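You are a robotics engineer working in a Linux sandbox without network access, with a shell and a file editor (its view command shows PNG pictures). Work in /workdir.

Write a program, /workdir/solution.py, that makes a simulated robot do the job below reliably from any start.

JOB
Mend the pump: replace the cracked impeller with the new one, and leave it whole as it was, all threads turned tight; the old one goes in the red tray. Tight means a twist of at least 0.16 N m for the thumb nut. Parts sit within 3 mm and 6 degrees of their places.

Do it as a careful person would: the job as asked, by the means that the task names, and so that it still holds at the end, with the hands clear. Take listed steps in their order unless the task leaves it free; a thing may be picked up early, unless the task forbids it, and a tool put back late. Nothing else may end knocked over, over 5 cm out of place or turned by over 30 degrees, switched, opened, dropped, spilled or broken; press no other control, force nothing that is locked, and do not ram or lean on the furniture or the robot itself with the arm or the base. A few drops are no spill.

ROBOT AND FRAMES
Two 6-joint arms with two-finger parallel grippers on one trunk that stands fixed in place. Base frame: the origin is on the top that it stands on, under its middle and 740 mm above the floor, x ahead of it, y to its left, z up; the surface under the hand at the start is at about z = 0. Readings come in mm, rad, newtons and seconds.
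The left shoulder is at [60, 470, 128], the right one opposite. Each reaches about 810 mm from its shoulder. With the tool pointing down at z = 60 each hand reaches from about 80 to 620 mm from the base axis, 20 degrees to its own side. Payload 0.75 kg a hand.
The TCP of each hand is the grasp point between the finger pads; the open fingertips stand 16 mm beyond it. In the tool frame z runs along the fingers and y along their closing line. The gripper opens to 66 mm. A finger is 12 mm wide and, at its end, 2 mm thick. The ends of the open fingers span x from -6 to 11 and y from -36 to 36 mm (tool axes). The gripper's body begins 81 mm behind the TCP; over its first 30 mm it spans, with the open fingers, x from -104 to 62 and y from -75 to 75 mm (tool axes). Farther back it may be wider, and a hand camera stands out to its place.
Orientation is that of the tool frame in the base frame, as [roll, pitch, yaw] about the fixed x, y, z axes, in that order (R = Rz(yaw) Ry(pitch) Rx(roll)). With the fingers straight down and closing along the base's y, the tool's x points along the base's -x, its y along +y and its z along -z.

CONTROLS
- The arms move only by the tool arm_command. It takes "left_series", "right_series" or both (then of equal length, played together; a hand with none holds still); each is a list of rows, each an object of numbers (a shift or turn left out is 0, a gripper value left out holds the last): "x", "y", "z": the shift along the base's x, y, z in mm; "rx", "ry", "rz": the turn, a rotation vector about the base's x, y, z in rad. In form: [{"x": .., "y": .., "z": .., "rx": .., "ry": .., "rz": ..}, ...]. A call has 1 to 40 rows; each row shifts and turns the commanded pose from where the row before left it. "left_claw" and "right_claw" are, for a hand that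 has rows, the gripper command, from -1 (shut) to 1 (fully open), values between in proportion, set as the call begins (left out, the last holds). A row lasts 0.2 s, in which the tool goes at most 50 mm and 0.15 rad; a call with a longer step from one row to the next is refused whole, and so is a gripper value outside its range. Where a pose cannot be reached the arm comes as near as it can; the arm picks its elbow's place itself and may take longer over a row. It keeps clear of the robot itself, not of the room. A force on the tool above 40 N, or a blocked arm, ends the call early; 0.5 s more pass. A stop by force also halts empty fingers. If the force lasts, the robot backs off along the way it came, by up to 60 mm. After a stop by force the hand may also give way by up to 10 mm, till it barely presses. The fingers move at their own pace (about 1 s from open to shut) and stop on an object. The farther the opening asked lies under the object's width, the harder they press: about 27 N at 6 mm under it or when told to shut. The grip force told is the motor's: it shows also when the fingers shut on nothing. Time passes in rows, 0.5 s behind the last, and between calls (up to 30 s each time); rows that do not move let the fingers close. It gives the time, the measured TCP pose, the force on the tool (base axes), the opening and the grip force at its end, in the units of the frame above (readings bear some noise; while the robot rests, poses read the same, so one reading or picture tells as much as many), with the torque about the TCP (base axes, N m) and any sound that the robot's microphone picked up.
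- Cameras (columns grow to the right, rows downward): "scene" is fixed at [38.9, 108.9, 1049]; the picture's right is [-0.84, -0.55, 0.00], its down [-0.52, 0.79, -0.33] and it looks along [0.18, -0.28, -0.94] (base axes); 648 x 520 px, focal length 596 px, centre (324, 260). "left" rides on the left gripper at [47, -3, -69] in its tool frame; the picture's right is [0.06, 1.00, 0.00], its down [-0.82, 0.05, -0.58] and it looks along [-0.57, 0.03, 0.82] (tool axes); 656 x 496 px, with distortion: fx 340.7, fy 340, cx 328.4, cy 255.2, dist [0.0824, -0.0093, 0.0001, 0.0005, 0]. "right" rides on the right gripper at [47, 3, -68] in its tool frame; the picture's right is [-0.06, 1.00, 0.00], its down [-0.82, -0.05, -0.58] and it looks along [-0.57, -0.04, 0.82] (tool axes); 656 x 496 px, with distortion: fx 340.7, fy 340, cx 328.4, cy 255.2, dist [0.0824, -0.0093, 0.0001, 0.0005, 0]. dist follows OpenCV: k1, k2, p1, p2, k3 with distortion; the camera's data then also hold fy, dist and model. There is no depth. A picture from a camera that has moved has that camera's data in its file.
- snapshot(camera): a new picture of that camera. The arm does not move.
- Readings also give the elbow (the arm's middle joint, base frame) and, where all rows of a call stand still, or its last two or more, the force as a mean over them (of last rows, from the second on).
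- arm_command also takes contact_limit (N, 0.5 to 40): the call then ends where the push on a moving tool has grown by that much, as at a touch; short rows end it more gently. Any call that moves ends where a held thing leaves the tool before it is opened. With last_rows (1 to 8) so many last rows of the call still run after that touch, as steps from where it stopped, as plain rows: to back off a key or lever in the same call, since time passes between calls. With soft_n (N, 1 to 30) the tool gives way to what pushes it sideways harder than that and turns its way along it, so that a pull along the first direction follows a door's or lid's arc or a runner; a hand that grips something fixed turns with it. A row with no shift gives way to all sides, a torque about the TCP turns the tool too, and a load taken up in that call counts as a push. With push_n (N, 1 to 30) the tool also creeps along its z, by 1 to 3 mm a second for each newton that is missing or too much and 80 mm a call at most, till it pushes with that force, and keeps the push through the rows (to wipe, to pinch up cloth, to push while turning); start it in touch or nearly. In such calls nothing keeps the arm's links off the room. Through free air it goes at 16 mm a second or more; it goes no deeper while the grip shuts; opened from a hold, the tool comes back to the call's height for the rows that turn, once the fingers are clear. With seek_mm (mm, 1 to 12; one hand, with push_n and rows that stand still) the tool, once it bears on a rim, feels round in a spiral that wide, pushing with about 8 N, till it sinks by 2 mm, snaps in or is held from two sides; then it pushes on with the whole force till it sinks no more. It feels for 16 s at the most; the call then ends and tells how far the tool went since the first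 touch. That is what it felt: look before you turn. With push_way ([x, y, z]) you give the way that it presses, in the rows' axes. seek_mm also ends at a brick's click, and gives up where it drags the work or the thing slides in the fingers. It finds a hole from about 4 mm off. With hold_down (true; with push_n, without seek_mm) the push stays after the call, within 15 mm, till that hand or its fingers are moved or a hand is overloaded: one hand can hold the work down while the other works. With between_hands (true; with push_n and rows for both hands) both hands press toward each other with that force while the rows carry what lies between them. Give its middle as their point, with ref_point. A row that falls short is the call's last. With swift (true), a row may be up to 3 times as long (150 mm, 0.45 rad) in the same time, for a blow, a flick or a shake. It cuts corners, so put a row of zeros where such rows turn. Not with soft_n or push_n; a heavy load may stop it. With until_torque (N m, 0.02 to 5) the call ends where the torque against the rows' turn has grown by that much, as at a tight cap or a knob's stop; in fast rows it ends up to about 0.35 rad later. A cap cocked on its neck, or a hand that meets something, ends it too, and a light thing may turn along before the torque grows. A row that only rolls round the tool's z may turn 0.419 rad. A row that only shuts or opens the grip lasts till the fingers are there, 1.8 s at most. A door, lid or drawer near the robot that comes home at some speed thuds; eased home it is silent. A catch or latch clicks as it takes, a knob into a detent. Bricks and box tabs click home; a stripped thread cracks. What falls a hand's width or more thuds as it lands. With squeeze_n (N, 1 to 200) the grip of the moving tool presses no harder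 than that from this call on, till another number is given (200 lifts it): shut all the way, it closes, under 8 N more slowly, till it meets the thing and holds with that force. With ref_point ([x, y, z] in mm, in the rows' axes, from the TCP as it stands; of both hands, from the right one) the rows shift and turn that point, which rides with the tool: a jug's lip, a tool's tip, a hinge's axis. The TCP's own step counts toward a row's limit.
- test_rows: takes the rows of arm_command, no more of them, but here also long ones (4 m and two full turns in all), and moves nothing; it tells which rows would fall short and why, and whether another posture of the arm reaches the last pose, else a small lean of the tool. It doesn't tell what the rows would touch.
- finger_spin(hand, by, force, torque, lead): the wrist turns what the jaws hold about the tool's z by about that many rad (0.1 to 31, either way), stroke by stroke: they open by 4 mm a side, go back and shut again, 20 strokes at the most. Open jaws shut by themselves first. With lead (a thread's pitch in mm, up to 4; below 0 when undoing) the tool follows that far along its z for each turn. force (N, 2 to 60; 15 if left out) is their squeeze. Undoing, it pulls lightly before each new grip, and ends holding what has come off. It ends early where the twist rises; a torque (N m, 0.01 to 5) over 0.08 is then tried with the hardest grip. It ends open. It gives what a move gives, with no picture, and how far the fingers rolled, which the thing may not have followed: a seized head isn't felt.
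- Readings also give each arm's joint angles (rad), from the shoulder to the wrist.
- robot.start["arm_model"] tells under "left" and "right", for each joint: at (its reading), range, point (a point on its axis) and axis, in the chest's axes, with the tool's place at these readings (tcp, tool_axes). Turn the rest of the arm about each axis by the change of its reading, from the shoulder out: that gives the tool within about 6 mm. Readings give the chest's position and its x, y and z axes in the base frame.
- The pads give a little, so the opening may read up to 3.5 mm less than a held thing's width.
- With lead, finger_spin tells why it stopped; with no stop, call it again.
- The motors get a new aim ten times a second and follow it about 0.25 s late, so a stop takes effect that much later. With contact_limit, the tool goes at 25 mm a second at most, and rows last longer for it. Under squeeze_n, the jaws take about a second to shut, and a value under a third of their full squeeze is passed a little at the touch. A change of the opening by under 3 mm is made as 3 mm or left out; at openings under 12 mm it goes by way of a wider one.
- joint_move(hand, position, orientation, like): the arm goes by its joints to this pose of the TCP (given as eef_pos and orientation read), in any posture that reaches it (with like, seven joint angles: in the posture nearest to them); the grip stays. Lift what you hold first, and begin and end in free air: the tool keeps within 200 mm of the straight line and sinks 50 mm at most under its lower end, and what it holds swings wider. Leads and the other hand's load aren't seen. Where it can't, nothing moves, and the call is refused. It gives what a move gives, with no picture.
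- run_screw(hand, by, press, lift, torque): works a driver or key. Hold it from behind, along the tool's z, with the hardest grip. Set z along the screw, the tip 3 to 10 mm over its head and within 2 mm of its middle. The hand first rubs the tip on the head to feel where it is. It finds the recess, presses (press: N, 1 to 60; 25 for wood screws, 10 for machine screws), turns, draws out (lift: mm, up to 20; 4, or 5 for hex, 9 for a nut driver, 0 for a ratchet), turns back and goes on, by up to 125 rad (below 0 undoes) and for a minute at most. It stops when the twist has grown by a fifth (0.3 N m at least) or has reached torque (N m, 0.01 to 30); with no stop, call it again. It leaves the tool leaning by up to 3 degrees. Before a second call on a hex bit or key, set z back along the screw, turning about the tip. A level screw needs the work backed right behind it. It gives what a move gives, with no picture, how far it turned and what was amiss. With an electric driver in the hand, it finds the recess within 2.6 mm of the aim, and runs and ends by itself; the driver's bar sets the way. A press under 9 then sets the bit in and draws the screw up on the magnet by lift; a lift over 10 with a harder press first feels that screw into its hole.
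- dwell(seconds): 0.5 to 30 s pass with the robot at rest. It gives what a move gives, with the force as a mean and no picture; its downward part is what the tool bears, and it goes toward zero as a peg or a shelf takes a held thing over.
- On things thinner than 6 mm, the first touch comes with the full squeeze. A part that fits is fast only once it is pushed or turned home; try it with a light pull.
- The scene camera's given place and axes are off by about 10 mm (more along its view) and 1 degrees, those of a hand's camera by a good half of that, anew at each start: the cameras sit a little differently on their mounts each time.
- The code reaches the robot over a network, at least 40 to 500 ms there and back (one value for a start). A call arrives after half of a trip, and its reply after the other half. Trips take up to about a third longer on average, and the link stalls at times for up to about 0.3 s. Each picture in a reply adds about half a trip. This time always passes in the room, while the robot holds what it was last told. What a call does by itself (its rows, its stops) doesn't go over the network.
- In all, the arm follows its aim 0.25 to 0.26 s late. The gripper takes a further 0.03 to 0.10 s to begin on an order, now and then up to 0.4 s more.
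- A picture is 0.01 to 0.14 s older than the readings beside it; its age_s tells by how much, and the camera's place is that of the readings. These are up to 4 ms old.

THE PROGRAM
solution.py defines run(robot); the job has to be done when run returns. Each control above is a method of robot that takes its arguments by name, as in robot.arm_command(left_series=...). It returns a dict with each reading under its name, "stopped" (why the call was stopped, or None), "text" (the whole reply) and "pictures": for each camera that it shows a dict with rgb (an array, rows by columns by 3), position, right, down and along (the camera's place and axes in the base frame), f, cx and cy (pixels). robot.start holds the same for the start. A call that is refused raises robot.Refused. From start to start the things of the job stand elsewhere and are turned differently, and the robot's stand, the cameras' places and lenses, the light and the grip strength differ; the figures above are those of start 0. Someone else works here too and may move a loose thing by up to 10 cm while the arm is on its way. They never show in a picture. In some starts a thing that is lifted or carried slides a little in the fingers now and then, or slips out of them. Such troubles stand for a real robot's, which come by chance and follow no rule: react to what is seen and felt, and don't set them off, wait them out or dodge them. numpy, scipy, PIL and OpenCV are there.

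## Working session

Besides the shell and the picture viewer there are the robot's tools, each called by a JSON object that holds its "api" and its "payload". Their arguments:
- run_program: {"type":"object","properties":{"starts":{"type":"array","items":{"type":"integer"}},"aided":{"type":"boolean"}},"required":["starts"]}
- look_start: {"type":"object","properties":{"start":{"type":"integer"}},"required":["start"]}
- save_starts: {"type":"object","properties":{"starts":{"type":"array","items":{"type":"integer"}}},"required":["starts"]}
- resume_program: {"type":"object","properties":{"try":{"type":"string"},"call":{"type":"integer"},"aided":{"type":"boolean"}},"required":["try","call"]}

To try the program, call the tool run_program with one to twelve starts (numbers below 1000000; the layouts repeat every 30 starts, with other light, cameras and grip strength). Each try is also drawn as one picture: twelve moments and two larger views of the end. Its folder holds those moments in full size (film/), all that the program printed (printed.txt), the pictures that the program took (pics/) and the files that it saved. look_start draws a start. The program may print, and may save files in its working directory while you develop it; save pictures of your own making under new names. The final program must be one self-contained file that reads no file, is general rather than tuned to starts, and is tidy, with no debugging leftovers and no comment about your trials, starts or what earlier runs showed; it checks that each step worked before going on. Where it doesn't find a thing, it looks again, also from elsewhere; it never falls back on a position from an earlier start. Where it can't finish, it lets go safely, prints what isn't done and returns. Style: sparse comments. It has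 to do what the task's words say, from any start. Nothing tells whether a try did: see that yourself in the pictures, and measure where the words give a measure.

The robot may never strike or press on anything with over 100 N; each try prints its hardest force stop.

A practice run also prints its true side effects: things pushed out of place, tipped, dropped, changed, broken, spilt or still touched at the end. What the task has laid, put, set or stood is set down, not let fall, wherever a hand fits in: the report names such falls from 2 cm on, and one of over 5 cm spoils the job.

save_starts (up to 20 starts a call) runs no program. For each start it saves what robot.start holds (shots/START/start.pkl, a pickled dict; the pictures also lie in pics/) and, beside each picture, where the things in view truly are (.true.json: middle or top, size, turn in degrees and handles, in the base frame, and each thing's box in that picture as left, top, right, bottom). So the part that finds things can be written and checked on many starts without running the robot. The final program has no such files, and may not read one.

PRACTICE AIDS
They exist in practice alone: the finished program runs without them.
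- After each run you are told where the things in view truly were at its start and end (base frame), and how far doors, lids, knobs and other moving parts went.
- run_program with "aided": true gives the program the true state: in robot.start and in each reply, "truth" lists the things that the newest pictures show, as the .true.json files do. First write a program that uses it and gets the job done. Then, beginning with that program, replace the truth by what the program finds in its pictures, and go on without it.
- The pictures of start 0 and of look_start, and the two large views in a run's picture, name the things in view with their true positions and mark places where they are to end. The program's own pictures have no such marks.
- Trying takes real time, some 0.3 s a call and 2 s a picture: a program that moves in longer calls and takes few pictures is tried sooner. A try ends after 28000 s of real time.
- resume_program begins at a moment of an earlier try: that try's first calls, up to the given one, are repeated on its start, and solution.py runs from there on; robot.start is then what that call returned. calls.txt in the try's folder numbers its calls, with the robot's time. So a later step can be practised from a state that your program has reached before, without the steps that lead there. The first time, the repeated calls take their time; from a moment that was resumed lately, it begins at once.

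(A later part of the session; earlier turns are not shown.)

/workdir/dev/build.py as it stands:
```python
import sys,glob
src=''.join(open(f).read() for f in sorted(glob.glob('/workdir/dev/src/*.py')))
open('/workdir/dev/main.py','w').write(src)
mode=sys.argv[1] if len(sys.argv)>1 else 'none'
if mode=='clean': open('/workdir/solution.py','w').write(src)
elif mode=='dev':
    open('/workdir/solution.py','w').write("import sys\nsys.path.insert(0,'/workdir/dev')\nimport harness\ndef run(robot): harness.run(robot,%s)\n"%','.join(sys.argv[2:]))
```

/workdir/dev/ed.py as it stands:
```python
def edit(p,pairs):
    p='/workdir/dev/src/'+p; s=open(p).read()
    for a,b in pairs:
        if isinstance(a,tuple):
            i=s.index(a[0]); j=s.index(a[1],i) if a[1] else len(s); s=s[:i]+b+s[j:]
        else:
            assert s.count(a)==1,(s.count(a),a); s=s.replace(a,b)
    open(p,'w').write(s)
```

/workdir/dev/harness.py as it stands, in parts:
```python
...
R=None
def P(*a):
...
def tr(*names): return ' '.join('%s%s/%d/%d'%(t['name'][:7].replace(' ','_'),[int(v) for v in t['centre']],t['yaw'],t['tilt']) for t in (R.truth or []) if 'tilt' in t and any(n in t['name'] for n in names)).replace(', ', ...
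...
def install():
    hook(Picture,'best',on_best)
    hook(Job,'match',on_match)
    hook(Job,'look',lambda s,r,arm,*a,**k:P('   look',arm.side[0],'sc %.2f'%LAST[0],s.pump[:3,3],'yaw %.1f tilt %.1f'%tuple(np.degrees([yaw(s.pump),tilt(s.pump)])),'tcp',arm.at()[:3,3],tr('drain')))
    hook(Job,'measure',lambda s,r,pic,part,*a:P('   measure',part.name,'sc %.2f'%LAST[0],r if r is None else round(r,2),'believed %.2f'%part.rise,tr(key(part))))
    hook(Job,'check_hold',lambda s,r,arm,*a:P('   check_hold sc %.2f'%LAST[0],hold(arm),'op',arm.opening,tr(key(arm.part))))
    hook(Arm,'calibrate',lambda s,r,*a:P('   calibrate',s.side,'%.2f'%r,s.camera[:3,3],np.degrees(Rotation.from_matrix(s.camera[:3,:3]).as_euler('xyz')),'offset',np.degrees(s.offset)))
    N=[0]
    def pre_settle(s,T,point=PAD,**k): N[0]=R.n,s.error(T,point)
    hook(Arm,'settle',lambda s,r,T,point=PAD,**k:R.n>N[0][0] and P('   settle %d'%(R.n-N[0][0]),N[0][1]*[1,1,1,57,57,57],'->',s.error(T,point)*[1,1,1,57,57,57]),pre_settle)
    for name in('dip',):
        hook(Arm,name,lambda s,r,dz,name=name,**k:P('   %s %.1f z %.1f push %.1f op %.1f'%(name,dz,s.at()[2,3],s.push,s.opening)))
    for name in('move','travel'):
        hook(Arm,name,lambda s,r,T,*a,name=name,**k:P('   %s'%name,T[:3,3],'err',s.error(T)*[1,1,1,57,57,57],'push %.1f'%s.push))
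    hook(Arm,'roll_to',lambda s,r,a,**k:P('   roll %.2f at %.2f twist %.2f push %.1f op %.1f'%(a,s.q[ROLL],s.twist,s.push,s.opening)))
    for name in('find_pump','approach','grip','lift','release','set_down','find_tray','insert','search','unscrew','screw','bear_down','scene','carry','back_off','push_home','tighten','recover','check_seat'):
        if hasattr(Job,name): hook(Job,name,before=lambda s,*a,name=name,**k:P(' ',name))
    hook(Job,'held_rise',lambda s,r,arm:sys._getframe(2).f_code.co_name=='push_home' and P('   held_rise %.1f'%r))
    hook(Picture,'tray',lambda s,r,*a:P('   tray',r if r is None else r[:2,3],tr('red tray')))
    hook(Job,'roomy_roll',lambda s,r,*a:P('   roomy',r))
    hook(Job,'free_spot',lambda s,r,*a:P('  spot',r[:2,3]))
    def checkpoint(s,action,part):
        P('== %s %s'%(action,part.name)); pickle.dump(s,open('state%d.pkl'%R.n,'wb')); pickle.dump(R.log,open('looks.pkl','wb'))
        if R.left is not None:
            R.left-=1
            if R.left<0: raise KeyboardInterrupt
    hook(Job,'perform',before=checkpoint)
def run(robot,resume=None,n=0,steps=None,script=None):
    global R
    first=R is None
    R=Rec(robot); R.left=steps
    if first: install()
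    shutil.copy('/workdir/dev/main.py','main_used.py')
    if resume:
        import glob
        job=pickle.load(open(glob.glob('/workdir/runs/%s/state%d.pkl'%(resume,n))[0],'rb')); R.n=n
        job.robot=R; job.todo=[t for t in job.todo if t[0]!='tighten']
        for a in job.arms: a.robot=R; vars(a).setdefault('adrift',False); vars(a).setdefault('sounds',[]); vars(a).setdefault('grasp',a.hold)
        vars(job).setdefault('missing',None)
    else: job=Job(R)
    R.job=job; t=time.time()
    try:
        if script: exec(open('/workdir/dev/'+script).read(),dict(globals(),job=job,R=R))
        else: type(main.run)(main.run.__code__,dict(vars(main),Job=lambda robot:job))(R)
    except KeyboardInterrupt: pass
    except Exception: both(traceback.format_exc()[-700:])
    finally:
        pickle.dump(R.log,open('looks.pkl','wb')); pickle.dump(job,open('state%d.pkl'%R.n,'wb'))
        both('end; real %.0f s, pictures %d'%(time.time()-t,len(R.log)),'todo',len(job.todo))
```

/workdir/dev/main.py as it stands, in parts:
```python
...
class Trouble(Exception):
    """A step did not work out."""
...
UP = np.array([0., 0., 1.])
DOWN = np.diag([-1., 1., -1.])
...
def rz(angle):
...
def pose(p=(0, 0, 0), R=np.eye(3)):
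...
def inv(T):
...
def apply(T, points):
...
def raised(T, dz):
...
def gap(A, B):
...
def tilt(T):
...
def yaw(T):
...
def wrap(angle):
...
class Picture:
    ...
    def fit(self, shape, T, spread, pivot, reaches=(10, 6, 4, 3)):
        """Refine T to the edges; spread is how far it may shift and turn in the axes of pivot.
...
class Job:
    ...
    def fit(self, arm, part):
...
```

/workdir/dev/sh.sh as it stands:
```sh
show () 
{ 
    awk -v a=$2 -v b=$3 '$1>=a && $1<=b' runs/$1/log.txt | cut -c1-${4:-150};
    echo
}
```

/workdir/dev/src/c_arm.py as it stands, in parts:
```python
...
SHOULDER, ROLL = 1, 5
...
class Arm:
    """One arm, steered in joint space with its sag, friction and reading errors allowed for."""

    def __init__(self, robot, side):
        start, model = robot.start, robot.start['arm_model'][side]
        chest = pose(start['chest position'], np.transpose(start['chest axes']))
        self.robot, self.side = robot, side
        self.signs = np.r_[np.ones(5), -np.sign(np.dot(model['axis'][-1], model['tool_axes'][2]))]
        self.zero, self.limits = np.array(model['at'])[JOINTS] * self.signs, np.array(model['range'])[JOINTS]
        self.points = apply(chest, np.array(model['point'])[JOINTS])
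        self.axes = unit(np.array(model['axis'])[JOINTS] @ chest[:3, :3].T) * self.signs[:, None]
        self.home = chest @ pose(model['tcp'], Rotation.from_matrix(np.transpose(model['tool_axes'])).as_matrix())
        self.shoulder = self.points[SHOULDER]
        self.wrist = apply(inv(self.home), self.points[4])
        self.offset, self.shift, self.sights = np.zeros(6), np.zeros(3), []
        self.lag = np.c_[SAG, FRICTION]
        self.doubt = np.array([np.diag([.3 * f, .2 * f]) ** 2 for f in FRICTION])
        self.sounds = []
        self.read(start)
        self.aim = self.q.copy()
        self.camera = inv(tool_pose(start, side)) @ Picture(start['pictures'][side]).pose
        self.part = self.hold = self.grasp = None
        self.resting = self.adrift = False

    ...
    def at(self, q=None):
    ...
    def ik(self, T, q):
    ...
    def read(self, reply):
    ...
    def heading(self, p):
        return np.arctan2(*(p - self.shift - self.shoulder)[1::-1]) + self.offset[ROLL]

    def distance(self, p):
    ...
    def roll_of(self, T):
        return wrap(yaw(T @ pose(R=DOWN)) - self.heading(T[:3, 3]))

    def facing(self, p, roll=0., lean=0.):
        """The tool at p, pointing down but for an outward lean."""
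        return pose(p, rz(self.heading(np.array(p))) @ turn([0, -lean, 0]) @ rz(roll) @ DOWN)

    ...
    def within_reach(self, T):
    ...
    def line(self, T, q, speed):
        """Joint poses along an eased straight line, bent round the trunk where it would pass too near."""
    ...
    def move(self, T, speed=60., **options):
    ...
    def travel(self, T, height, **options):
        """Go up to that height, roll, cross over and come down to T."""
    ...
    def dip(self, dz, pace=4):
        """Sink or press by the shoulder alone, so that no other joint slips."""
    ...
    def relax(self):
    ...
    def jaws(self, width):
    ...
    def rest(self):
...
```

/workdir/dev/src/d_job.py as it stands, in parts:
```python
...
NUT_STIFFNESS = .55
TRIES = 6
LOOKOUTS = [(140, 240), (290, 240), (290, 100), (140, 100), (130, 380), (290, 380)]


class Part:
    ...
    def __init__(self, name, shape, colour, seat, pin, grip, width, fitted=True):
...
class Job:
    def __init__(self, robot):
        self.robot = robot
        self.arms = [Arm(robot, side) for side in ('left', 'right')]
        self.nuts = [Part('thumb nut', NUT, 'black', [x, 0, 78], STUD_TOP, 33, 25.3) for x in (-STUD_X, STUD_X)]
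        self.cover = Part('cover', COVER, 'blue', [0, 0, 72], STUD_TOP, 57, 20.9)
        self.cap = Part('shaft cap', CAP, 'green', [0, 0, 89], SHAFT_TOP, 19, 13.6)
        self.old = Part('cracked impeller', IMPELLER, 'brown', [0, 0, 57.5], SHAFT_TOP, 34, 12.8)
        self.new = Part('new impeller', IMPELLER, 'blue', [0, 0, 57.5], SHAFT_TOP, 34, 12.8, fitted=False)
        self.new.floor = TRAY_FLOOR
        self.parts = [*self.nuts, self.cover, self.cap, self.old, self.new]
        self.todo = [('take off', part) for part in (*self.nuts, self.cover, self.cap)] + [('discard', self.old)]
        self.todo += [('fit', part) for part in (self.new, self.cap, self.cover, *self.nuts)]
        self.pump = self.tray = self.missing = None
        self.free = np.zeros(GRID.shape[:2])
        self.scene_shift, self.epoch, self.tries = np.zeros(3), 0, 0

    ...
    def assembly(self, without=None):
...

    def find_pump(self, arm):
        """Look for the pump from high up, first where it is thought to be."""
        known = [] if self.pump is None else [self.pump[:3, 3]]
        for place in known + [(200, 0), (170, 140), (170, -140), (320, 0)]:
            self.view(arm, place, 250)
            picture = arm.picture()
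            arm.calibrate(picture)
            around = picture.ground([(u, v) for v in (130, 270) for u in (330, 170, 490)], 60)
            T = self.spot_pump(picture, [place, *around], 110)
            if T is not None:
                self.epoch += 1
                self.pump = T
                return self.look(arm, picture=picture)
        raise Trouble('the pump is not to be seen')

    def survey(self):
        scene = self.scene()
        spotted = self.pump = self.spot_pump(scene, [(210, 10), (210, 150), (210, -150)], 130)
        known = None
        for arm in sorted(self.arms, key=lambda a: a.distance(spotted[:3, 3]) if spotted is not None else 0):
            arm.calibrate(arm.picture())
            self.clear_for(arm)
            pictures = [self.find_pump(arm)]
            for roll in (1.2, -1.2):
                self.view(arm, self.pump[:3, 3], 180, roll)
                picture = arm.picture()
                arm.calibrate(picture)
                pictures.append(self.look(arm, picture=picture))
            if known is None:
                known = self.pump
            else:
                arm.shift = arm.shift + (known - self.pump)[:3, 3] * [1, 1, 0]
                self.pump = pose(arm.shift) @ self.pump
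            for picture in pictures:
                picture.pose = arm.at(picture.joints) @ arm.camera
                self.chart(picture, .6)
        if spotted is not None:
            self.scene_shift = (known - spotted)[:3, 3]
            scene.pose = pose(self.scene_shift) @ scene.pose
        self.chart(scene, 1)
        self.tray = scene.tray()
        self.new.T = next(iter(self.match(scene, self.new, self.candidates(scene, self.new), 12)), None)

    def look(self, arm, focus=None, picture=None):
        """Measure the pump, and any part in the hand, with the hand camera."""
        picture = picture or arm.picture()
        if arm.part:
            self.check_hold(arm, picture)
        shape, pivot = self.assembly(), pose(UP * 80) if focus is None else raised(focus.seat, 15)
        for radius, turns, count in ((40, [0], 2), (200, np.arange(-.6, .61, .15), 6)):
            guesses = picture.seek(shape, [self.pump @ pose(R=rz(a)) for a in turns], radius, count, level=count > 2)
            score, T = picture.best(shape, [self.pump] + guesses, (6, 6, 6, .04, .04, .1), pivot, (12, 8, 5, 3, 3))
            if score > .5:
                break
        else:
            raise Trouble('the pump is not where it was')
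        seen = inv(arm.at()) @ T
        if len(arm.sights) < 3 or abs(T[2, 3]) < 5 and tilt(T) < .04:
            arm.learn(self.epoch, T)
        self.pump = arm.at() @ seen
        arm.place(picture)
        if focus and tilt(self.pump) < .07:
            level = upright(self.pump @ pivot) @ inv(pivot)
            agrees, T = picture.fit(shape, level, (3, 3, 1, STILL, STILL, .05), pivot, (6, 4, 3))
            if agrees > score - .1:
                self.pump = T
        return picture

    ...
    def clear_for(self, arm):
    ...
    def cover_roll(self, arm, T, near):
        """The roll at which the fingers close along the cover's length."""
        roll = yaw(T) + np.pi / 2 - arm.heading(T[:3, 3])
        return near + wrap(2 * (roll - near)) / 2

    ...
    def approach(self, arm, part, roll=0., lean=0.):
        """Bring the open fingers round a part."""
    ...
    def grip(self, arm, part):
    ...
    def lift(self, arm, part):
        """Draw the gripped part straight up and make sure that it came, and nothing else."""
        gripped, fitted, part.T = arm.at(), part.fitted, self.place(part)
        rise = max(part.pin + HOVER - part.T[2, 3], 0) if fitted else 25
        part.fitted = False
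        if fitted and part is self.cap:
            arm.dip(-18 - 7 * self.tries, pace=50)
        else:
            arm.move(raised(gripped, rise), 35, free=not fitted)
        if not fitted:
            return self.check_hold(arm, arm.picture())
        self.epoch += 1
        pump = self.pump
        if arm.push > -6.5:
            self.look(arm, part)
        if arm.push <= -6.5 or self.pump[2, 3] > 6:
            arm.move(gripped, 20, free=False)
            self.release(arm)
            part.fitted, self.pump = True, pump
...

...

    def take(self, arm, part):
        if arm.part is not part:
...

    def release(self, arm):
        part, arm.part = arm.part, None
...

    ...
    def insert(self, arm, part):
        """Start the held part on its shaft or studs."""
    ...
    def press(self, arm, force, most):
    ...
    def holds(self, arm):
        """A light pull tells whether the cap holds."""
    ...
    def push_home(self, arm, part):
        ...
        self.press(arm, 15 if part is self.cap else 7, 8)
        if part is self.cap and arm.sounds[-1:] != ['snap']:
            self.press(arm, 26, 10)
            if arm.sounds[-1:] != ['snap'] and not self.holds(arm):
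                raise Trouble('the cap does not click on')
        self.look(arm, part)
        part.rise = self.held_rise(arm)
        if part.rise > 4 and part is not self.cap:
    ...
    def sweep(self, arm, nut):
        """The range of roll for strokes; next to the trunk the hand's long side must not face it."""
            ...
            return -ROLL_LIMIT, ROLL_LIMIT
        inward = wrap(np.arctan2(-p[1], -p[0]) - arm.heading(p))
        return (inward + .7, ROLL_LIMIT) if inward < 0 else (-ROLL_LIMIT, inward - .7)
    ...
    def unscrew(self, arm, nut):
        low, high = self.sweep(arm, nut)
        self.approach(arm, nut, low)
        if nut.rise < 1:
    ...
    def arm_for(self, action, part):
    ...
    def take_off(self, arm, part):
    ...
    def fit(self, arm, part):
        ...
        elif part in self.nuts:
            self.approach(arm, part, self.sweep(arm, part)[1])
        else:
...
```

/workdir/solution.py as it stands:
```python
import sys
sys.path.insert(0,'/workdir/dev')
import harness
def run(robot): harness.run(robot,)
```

View /workdir/dev/a.png

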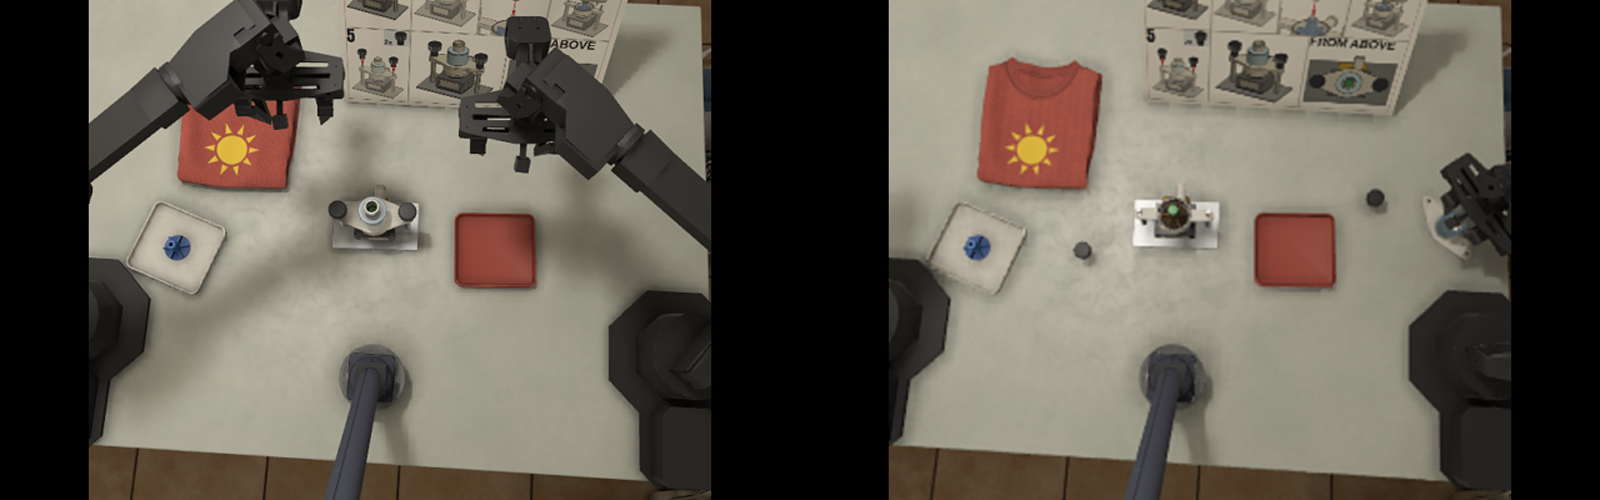

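View /workdir/dev/b.png

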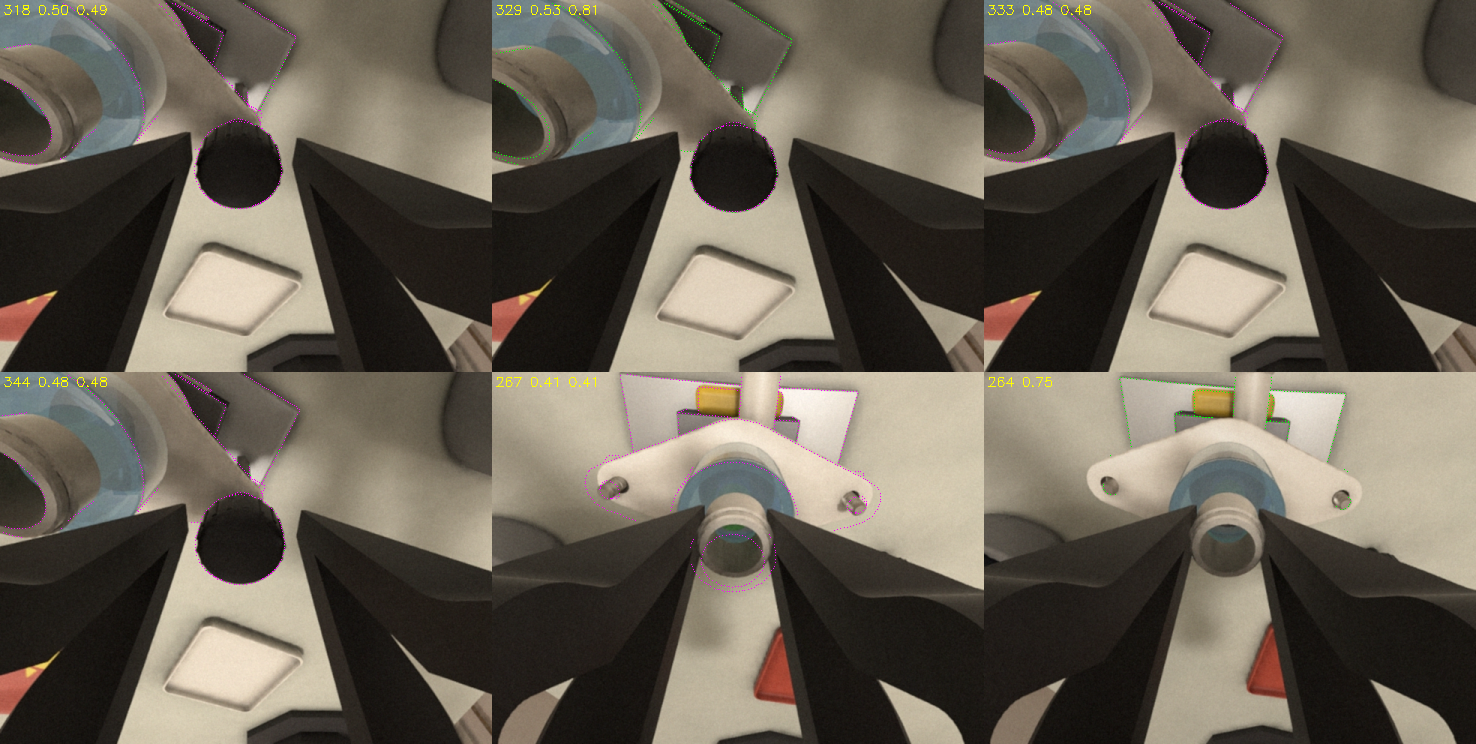

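```bash
cd /workdir/dev && python - <<'E'
from ed import edit
edit('c_arm.py',[
("    def __init__(self, robot, side):","    def __init__(self, robot, side, sounds):"),
("        self.robot, self.side = robot, side\n","        self.robot, self.side, self.sounds = robot, side, sounds\n"),
("        self.sounds = []\n",""),
("[1::-1]) + self.offset[ROLL]\n","[1::-1])\n"),
("return wrap(yaw(T @ pose(R=DOWN)) - self.heading(T[:3, 3]))","return wrap(yaw(T @ pose(R=DOWN)) - self.heading(T[:3, 3]) - self.offset[ROLL])"),
("@ rz(roll) @ DOWN)","@ rz(roll + self.offset[ROLL]) @ DOWN)"),
])
edit('d_job.py',[
("        self.robot = robot\n        self.arms = [Arm(robot, side) for side in ('left', 'right')]\n",
 "        self.robot, self.sounds = robot, []\n        self.arms = [Arm(robot, side, self.sounds) for side in ('left', 'right')]\n"),
("TRIES = 6\n","TRIES = 6\nPULLING_LEAN, HOLDING_LEAN = .55, 1.08\n"),
("    def find_pump(self, arm):","    def find_pump(self, arm, anew=False):"),
("""                self.epoch += 1
                self.pump = T
""","""                if not anew and abs(gap(T, self.pump)[5]) > np.pi / 2:
                    T = T @ pose(R=rz(np.pi))
                self.epoch += 1
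                self.pump = T
"""),
("pictures = [self.find_pump(arm)]","pictures = [self.find_pump(arm, anew=True)]"),
("shape, pivot = self.assembly(), pose(UP * 80)","shape, pivot = self.assembly(arm.part), pose(UP * 80)"),
("""            if score > .5:
                break
        else:
            raise Trouble('the pump is not where it was')
""","""            if score > (.35 if abs(gap(T @ pivot, self.pump @ pivot) / [4, 4, 4, .05, .05, .08]).max() < 1 else .5):
                break
        else:
            raise Trouble('the pump is not where it was')
"""),
("        if len(arm.sights) < 3 or abs(T[2, 3]) < 5 and tilt(T) < .04:","        if len(arm.sights) < 3 or score > .5 and abs(T[2, 3]) < 5 and tilt(T) < .04:"),
("roll = yaw(T) + np.pi / 2 - arm.heading(T[:3, 3])","roll = arm.roll_of(T @ pose(R=DOWN)) + np.pi / 2"),
("""        part.fitted = False
        if fitted and part is self.cap:
            arm.dip(-18 - 7 * self.tries, pace=50)
        else:
            arm.move(raised(gripped, rise), 35, free=not fitted)
""","""        if fitted and part is self.cap:
            arm.dip(-18 - 2 * self.tries, pace=50)
        else:
            arm.move(raised(gripped, rise), 35, free=not fitted)
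        part.fitted = False
"""),
(("    def take(self, arm, part):","    def release("),'''    def hold_down(self, arm):
        """Press the pump to the table with one finger, laid on its rim next to the stud."""
        self.clear_for(arm)
        self.find_pump(arm)
        frame, away = pose(self.pump[:3, 3], rz(arm.heading(self.pump[:3, 3]))), np.sign(arm.shoulder[1])
        stud = away * min((apply(inv(frame) @ self.pump, nut.seat[:3, 3]) for nut in self.nuts), key=lambda p: p[0])[1]
        aside = np.clip(stud - 9 if stud > -10 else stud + 29, -15, 15)
        p = apply(frame, [-np.sqrt(22 ** 2 - aside ** 2) - 10, away * (aside + 34), 87])
        T = arm.facing(p, 0., HOLDING_LEAN)
        arm.travel(raised(T, 30), 170, **arm.jaws(66))
        arm.move(raised(T, 6))
        arm.dip(8)
        self.press(arm, 12 + self.tries, 12)

    def pull_cap(self, arm):
        """Pull the cap off while the other hand holds the pump down."""
        helper, = (other for other in self.arms if other is not arm)
        try:
            self.hold_down(helper)
            self.approach(arm, self.cap, 0., PULLING_LEAN)
            self.grip(arm, self.cap)
            self.lift(arm, self.cap)
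        finally:
            helper.relax()
            helper.move(helper.at() @ pose([-8, 0, -70]), free=False)
            helper.rest()

    def take(self, arm, part):
        if part is self.cap and part.fitted and self.tries % 3:
            self.pull_cap(arm)
        elif arm.part is not part:
            (self.unscrew if part.fitted and part in self.nuts else self.reach_for)(arm, part)
            self.lift(arm, part)

'''),
("""        if part is self.cap and arm.sounds[-1:] != ['snap']:
            self.press(arm, 26, 10)
            if arm.sounds[-1:] != ['snap'] and not self.holds(arm):
                raise Trouble('the cap does not click on')
        self.look(arm, part)
""","""        if part is self.cap and self.sounds[-1:] != ['snap']:
            self.press(arm, 26, 10)
            if self.sounds[-1:] != ['snap'] and not self.holds(arm):
                raise Trouble('the cap does not click on')
"""),
("inward = wrap(np.arctan2(-p[1], -p[0]) - arm.heading(p))","inward = wrap(np.arctan2(-p[1], -p[0]) - arm.heading(p) - arm.offset[ROLL])"),
])
s=open('harness.py').read()
s=s.replace("vars(job).setdefault('missing',None)","vars(job).setdefault('missing',None); job.sounds=job.arms[1].sounds=job.arms[0].sounds")
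s=s.replace("'recover','check_seat'):","'recover','check_seat','hold_down','pull_cap'):")
open('harness.py','w').write(s)
E
python build.py; python - <<'E'
import sys; sys.path.insert(0,'/workdir/dev')
from lv import *
import glob
for d in sorted(glob.glob('/workdir/runs/031*')):
    st=sorted((int(f.split('state')[1][:-4]) for f in glob.glob(d+'/state*.pkl')))
    job=pickle.load(open(d+'/state%d.pkl'%st[3],'rb'))
    arm=max(job.arms,key=lambda a:a.distance(job.pump[:3,3]))
    frame, away = pose(job.pump[:3, 3], rz(arm.heading(job.pump[:3, 3]))), np.sign(arm.shoulder[1])
    stud = away * min((apply(inv(frame) @ job.pump, nut.seat[:3, 3]) for nut in job.nuts), key=lambda p: p[0])[1]
    aside = np.clip(stud - 9 if stud > -10 else stud + 29, -15, 15)
    p = apply(frame, [-np.sqrt(22 ** 2 - aside ** 2) - 10, away * (aside + 34), 87])
    T = arm.facing(p, 0., HOLDING_LEAN)
    q=arm.ik(arm.facing([*job.pump[:2,3],250],0,.3),np.radians([10, -34, 115, 0, 100, 0]))
    path=arm.line(T,q,140)
    print(d[-8:],st[3],job.todo[0][1].name,arm.side,job.pump[:2,3],'stud %.0f aside %.0f'%(stud,aside),p,apply(inv(job.pump)@T,[8.15,away*-34,16]),apply(inv(job.pump)@T,[8.15,away*34,16]),np.degrees(path[-1]),np.degrees(np.abs(np.array(path)[:,3]).max()).round(1))
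E
```

```text
start105 151 shaft cap right [124.8  86.2] stud -12 aside 15 [171.2  55.7  85.6] [ 7.8 18.1 74.1] [-0.2 85.5 70.4] [ 79.6  19.5 115.6  -2.9 -17.6   0.1] 2.9
start106 134 shaft cap right [214.5   8. ] stud 51 aside 15 [252.8 -32.1  85.5] [ 18.8 -10.6  70.2] [86.3 -3.5 74.3] [ 66.1  10.6 130.3   1.8 -22.3   0.1] 1.9Traceback (most recent call last):
  File "<stdin>", line 13, in <module>
  File "/workdir/dev/main.py", line 512, in ik
    raise Trouble(f'the {self.side} hand cannot reach {np.round(T[:3, 3])}')
main.Trouble: the right hand cannot reach [271.  61. 250.]
```

```bash
cd /workdir/dev && python - <<'E'
from ed import edit
edit('c_arm.py',[
("return wrap(yaw(T @ pose(R=DOWN)) - self.heading(T[:3, 3]) - self.offset[ROLL])","return wrap(yaw(T @ pose(R=DOWN)) - self.heading(T[:3, 3]))"),
("@ rz(roll + self.offset[ROLL]) @ DOWN)","@ rz(roll) @ DOWN)"),
])
edit('d_job.py',[
("self.approach(arm, nut, low)","self.approach(arm, nut, low + arm.offset[ROLL])"),
("self.approach(arm, part, self.sweep(arm, part)[1])","self.approach(arm, part, self.sweep(arm, part)[1] + arm.offset[ROLL])"),
])
E
python build.py; python - <<'E'
import sys; sys.path.insert(0,'/workdir/dev')
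from lv import *
import glob
for d in sorted(glob.glob('/workdir/runs/031*')):
    st=sorted((int(f.split('state')[1][:-4]) for f in glob.glob(d+'/state*.pkl')))
    job=pickle.load(open(d+'/state%d.pkl'%st[3],'rb'))
    arm=max(job.arms,key=lambda a:a.distance(job.pump[:3,3]))
    frame, away = pose(job.pump[:3, 3], rz(arm.heading(job.pump[:3, 3]))), np.sign(arm.shoulder[1])
    stud = away * min((apply(inv(frame) @ job.pump, nut.seat[:3, 3]) for nut in job.nuts), key=lambda p: p[0])[1]
    aside = np.clip(stud - 9 if stud > -10 else stud + 29, -15, 15)
    p = apply(frame, [-np.sqrt(22 ** 2 - aside ** 2) - 10, away * (aside + 34), 87])
    T = arm.facing(p, 0., HOLDING_LEAN)
    q=arm.ik(arm.within_reach(arm.facing([*job.pump[:2,3],250],0,.3)),np.radians([10, -34, 115, 0, 100, 0]))
    path=arm.line(T,q,140)
    print(d[-8:],st[3],arm.side,job.pump[:2,3],'stud %.0f aside %.0f'%(stud,aside),p,apply(inv(job.pump)@T,[8.15,away*-34,16]),np.degrees(path[-1]),np.degrees(np.abs(np.array(path)[:,3]).max()).round(1))
E
cd /workdir; cat > dev/x2.py <<'E'
job.tries=1
arm=job.arm_for('take off',job.cap)
def scene(): R.snapshot(camera='scene'); P('##',tr('drain','cap'))
g=job.grip
def grip(a,p):
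    scene(); h=[x for x in job.arms if x is not a][0]; R.snapshot(camera=h.side); g(a,p)
    for k in range(14):
        a.dip(-1.5); P('## helper push %.1f'%(R.dwell(seconds=.5)[h.side+'_wrist_force'][2]))
        if job.sounds[-1:]==['pop']: break
    scene()
Job.grip=lambda s,a,p:grip(a,p)
job.take_off(arm,job.cap); scene()
E
python dev/build.py dev resume=\'031_start109\' n=$(ls runs/031_start109/state*.pkl | sed 's/.*state//;s/.pkl//' | sort -n | sed -n 4p) script=\'x2.py\'; cat solution.py; tail -3 runs/031_start109/calls.txt; ls runs/031_start109/ runs/031_start98
```

```text
start105 151 right [124.8  86.2] stud -12 aside 15 [171.2  55.7  85.6] [ 8.7 18.7 72.3] [ 79.6  19.5 115.6  -2.9 -17.6   3.6] 3.5
start106 134 right [214.5   8. ] stud 51 aside 15 [252.8 -32.1  85.5] [18.1 -9.5 72.3] [ 66.1  10.6 130.3   1.8 -22.3  -3.9] 1.8
start107 149 right [271.3  61.1] stud 41 aside 15 [308.1  19.6  84.9] [20.6 -0.1 72.3] [ 64.6  20.3 114.7  -3.7 -13.2  -1.2] 4.4
start109 132 right [179.5  51.2] stud -16 aside 13 [220.   14.5  85.9] [ 9.3 17.9 72.3] [ 73.   14.4 123.8   0.7 -22.1  -4.2] 0.7
start110 133 left [169.2 -35.2] stud -24 aside 5 [201.2   3.6  84.4] [-13.6  14.   72.3] [ 73.6  14.2 124.8  -1.6 -19.9  -2.3] 1.7
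start112 125 right [161.8  93.3] stud 7 aside -2 [188.1  56.5  84.2] [19.3 -3.9 72.3] [ 77.1  19.  116.7   1.2 -18.2  -1.9] 1.4
start113 135 left [199.5 -74.8] stud 27 aside 15 [240.8 -37.8  84.6] [19.3 -6.9 72.3] [ 71.1  18.7 117.5  -1.  -16.7   0.1] 1.4
start114 124 right [171.3  88.5] stud 36 aside 15 [215.1  54.4  84.7] [20.4  2.6 72.3] [ 75.1  20.3 114.7  -3.  -16.7  -0.7] 3.7
start115 134 right [300.5  39. ] stud 19 aside 10 [327.3  -6.5  85.5] [19.5  3.9 72.3] [ 60.2  18.9 116.8  -1.1 -16.6  -3.1] 1.3
_start94 151 right [154.2  58.5] stud 5 aside -4 [179.5  23.3  85.9] [18.9 -5.4 72.3] [ 79.1  14.9 124.   -2.7 -23.1  -3.6] 2.7
_start95 131 right [241.6  65.4] stud 20 aside 11 [275.2  23.9  86.2] [19.4  4.7 72.3] [ 67.4  19.5 115.2  -3.  -16.9   0.7] 3.4
_start98 133 left [236.3  -3.5] stud 17 aside 8 [264.8  39.7  85.9] [-19.2   2.8  72.3] [ 64.5   9.  133.4  -3.3 -24.7  -1. ] 3.3
import sys
sys.path.insert(0,'/workdir/dev')
import harness
def run(robot): harness.run(robot,resume='031_start109',n=132,script='x2.py')
246 403.2 s arm_command
247 404.8 s arm_command
248 406.9 s joint_move
runs/031_start109/:
calls.txt
film
film.png
log.txt
looks.pkl
main_used.py
pics
printed.txt
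solution.py
state107.pkl
state132.pkl
state18.pkl
state248.pkl
state61.pkl

runs/031_start98:
calls.txt
film
film.png
log.txt
looks.pkl
main_used.py
pics
printed.txt
solution.py
state109.pkl
state133.pkl
state18.pkl
state261.pkl
state62.pkl
```

{"api": "resume_program", "payload": {"try": "031_start109", "call": 132, "aided": true}}

```text
start 109: the program ran to its end; ended at 305 s after 36 calls; force stops 0; side effects: none; picture: runs/032_start109/film.png
truly, at the start (base frame, mm): drain pump middle [178.0, 49.0, 49.0], turned -118.0 degrees; new impeller middle [260.0, 273.0, 20.0], turned -180.0 degrees; pump cover middle [174.0, 51.0, 100.0], turned -118.0 degrees; thumb nut middle [199.0, 97.0, 93.0], turned -118.0 degrees; thumb nut middle [149.0, 5.0, 93.0], turned -118.0 degrees; red tray top [252.0, -230.0, 4.0], turned -67.0 degrees; small red t-shirt middle [446.0, 204.0, 11.0], its own corners (two of the hem, then the upper outer ends) [[555.0, 231.0, 12.0], [555.0, 157.0, 8.0], [476.0, 138.0, 9.0], [474.0, 269.0, 11.0]], the middle of its top edge [558.0, 209.0, 8.0], 27% lying open; red tray middle [252.0, -230.0, 7.0], turned -67.0 degrees; spares tray middle [260.0, 273.0, 7.0], turned -90.0 degrees; pump leaflet middle [599.0, -164.0, 133.0], turned -90.0 degrees
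truly, at the end (base frame, mm): drain pump middle [178.0, 49.0, 49.0], turned -119.0 degrees; new impeller middle [260.0, 273.0, 20.0], turned -180.0 degrees; shaft cap middle [323.0, 47.0, 7.0], turned -103.0 degrees; thumb nut middle [108.0, 192.0, 16.0], turned 148.0 degrees; thumb nut middle [101.0, 271.0, 16.0], turned 162.0 degrees; cracked impeller middle [173.0, 51.0, 73.0], turned -118.0 degrees; red tray top [252.0, -230.0, 4.0], turned -67.0 degrees; small red t-shirt middle [446.0, 204.0, 11.0], its own corners (two of the hem, then the upper outer ends) [[555.0, 231.0, 12.0], [555.0, 157.0, 8.0], [476.0, 138.0, 9.0], [474.0, 269.0, 11.0]], the middle of its top edge [558.0, 209.0, 8.0], 27% lying open; spares tray middle [260.0, 273.0, 7.0], turned -90.0 degrees; red tray middle [252.0, -230.0, 7.0], turned -67.0 degrees; pump leaflet middle [599.0, -164.0, 133.0], turned -90.0 degrees
168 end; real 65 s, pictures 10 todo 7
```

```bash
cd /workdir && . dev/sh.sh; show 032_start109 0 400 150 | grep -v check_hold; python dev/lv.py 32.109 3 0.8 0-400
```

```text
132  255   pull_cap
132  255   hold_down
133  256   find_pump
134  262    travel [169.2   2.3 250. ] err [-2.5  0.4 -0.   0.   0.4  0.5] push -3.3
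135  262    calibrate right 0.94 [ 53.6   3.5 -68.2] [-35.2  -0.4  94.1] offset [ 0.   1.  -1.6 -0.7  2.6  4.3]
135  262    look r sc 0.88 [178.1  47.2  -1.1] yaw -117.8 tilt 0.4 tcp [171.4   3.  250.5] drain_p[178,49,49]/-119/0
136  267    travel [219.7  11.  115.9] err [-1.9 -0.   2.1  0.6  0.  -0.1] push 0.7
137  268    move [219.7  11.   91.9] err [ 0.9  0.1 -0.2  0.5 -0.2  0.1] push 1.4
138  269    dip 8.0 z 87.6 push 3.4 op 66.1
139  270    dip 5.0 z 87.0 push 5.9 op 65.8
140  271    dip 5.0 z 86.0 push 7.8 op 66.1
141  272    dip 3.9 z 85.5 push 11.7 op 66.1
142  273    dip 2.0 z 85.3 push 13.4 op 66.1
142  273   approach
143  278    travel [176.   52.6 150.4] err [-1.5 -0.6  2.5 -0.3 -0.  -0. ] push 0.4
144  278    look l sc 0.83 [178.5  50.4   0.2] yaw -117.9 tilt 0.0 tcp [177.4  53.7 147.9] drain_p[178,49,49]/-119/0
144  278    measure shaft cap sc 0.86 0.03 believed 0.00 shaft_c[173,51,96]/-119/0
145  279    move [177.   55.4 130.7] err [-0.3 -1.1  1.6 -0.5  0.3  0.2] push 1.7
146  281    move [177.   55.4 106.7] err [-0.2 -0.4  0.  -0.2  0.1  0.2] push 1.4
147  281    look l sc 0.80 [178.6  51.2   0.6] yaw -118.0 tilt 0.0 tcp [177.1  56.3 106.7] drain_p[178,49,49]/-119/0
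147  281    measure shaft cap sc 0.81 0.06 believed 0.00 shaft_c[173,51,96]/-119/0
149  283 ## drain_p[178,49,49]/-119/0 shaft_c[173,51,96]/-119/0
150  283   grip
152  286 !! arm_command ['heard: pop']
152  286    dip -1.5 z 106.5 push -0.7 op 14.0
153  287 ## helper push 14.9
154  287 ## drain_p[178,49,49]/-119/0 shaft_c[173,52,96]/-119/0
154  287   lift
155  288    dip -20.0 z 125.3 push -1.1 op 14.0
156  288    look l sc 0.76 [178.3  51.6   0.4] yaw -118.1 tilt 0.0 tcp [177.4  56.5 125.2] drain_p[178,49,49]/-119/0
158  291    move [200.2 -43.2 125. ] err [ 1.8  1.5 -2.1 -0.2  0.  -0.2] push -2.3
159  294   spot [328.  48.]
159  294   carry
160  297    travel [325.   53.1  87.1] err [ 0.4  0.5  1.2  0.3 -0.1  0. ] push 1.7
161  297   set_down
162  299    move [324.7  53.3  25.3] err [-0.8  0.7 -0.5  0.2  0.  -0. ] push 2.1
163  301    move [324.7  53.3  16.3] err [-1.1  1.6 -3.1  0.3  0.2 -0.2] push 5.8
163  301   release
166  305    move [325.6  51.7  54.5] err [ 0.3 -0.   4.5 -0.6 -0.3  0.1] push -3.2
167  305    match shaft cap [328.8  45.6  -0.4] yaw -102 sc 0.86 share 0.90 shaft_c[323,47,7]/-103/0
168  305 ## drain_p[178,49,49]/-119/0 shaft_c[323,47,7]/-103/0
168  305 ## end; real 65 s, pictures 10 todo 7
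```

View /workdir/dev/a.png

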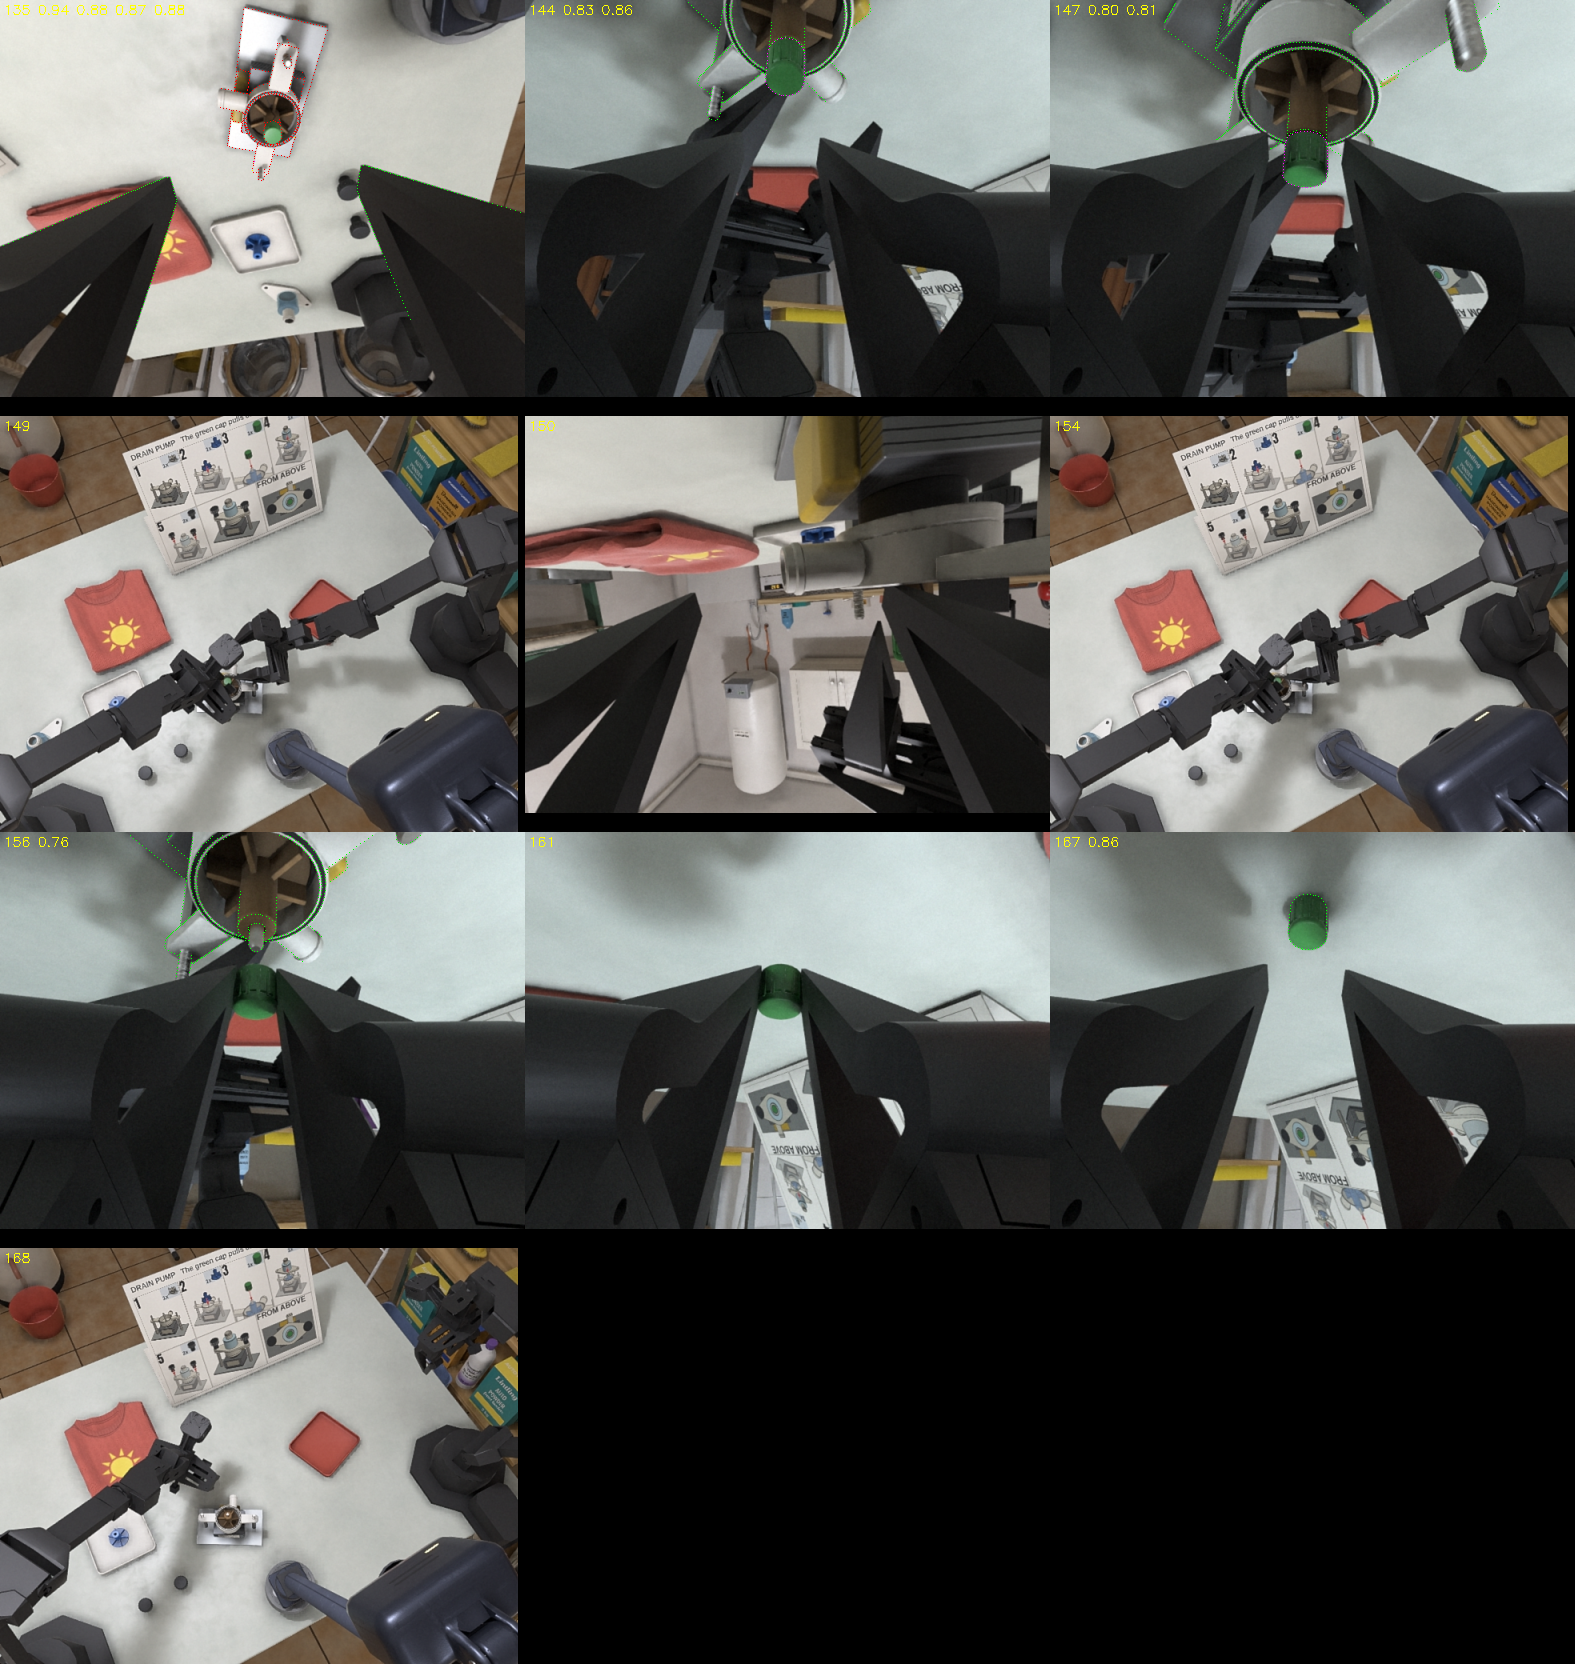

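```bash
cd /workdir; cat > dev/x2.py <<'E'
arm=job.arm_for('take off',job.cap); cap=job.cap
def scene(): R.snapshot(camera='scene'); P('##',tr('drain','cap'))
g=Job.grip
def grip(s,a,p):
    scene(); h=[x for x in job.arms if x is not a][0]; g(s,a,p)
    for k in range(14):
        if job.sounds[-1:]==['pop']: break
        a.dip(-2); R.snapshot(camera=a.side); P('##',tr('drain','cap'))
    scene()
Job.grip=grip
job.tries=1
for rep in range(3):
    try: job.take(arm,cap)
    except Trouble as e: P('##',e); break
    arm.move(raised(arm.at(),10))
    job.fit(arm,cap)
E
python dev/build.py dev resume=\'031_start98\' n=133 script=\'x2.py\'
```

```text
(no output)
```

{"api": "resume_program", "payload": {"try": "031_start98", "call": 133, "aided": true}}

```text
start 98: the program ran to its end; ended at 412 s after 127 calls; force stops 0; side effects: none; picture: runs/033_start98/film.png
truly, at the start (base frame, mm): drain pump middle [249.0, 13.0, 49.0], turned -89.0 degrees; new impeller middle [188.0, 334.0, 20.0], turned 160.0 degrees; pump cover middle [243.0, 12.0, 100.0], turned -89.0 degrees; shaft cap middle [243.0, 12.0, 96.0], turned -89.0 degrees; thumb nut middle [242.0, 64.0, 93.0], turned -89.0 degrees; thumb nut middle [245.0, -40.0, 93.0], turned -89.0 degrees; red tray top [213.0, -183.0, 4.0], turned -88.0 degrees; red tray middle [213.0, -183.0, 7.0], turned -88.0 degrees; small red t-shirt middle [396.0, 254.0, 11.0], its own corners (two of the hem, then the upper outer ends) [[505.0, 281.0, 12.0], [505.0, 207.0, 8.0], [426.0, 188.0, 9.0], [424.0, 319.0, 11.0]], the middle of its top edge [508.0, 259.0, 8.0], 27% lying open; pump leaflet middle [551.0, -129.0, 133.0], turned -90.0 degrees; spares tray middle [188.0, 334.0, 7.0],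 turned -110.0 degrees
truly, at the end (base frame, mm): drain pump middle [249.0, 9.0, 49.0], turned -89.0 degrees; new impeller middle [188.0, 334.0, 20.0], turned 160.0 degrees; pump cover middle [265.0, -428.0, 28.0], turned -145.0 degrees; shaft cap middle [244.0, 9.0, 96.0], turned -88.0 degrees; thumb nut middle [190.0, 157.0, 16.0], turned -167.0 degrees; thumb nut middle [303.0, -307.0, 16.0], turned 161.0 degrees; cracked impeller middle [244.0, 9.0, 73.0], turned -89.0 degrees; red tray top [213.0, -183.0, 4.0], turned -88.0 degrees; red tray middle [213.0, -183.0, 7.0], turned -88.0 degrees; spares tray middle [188.0, 334.0, 7.0], turned -110.0 degrees; small red t-shirt middle [396.0, 254.0, 11.0], its own corners (two of the hem, then the upper outer ends) [[505.0, 281.0, 12.0], [505.0, 207.0, 8.0], [426.0, 188.0, 9.0], [424.0, 319.0, 11.0]], the middle of its top edge [508.0, 259.0, 8.0], 27% lying open; pump leaflet middle [551.0, -129.0, 133.0], turned -90.0 degrees
260 end; real 256 s, pictures 43 todo 7
```

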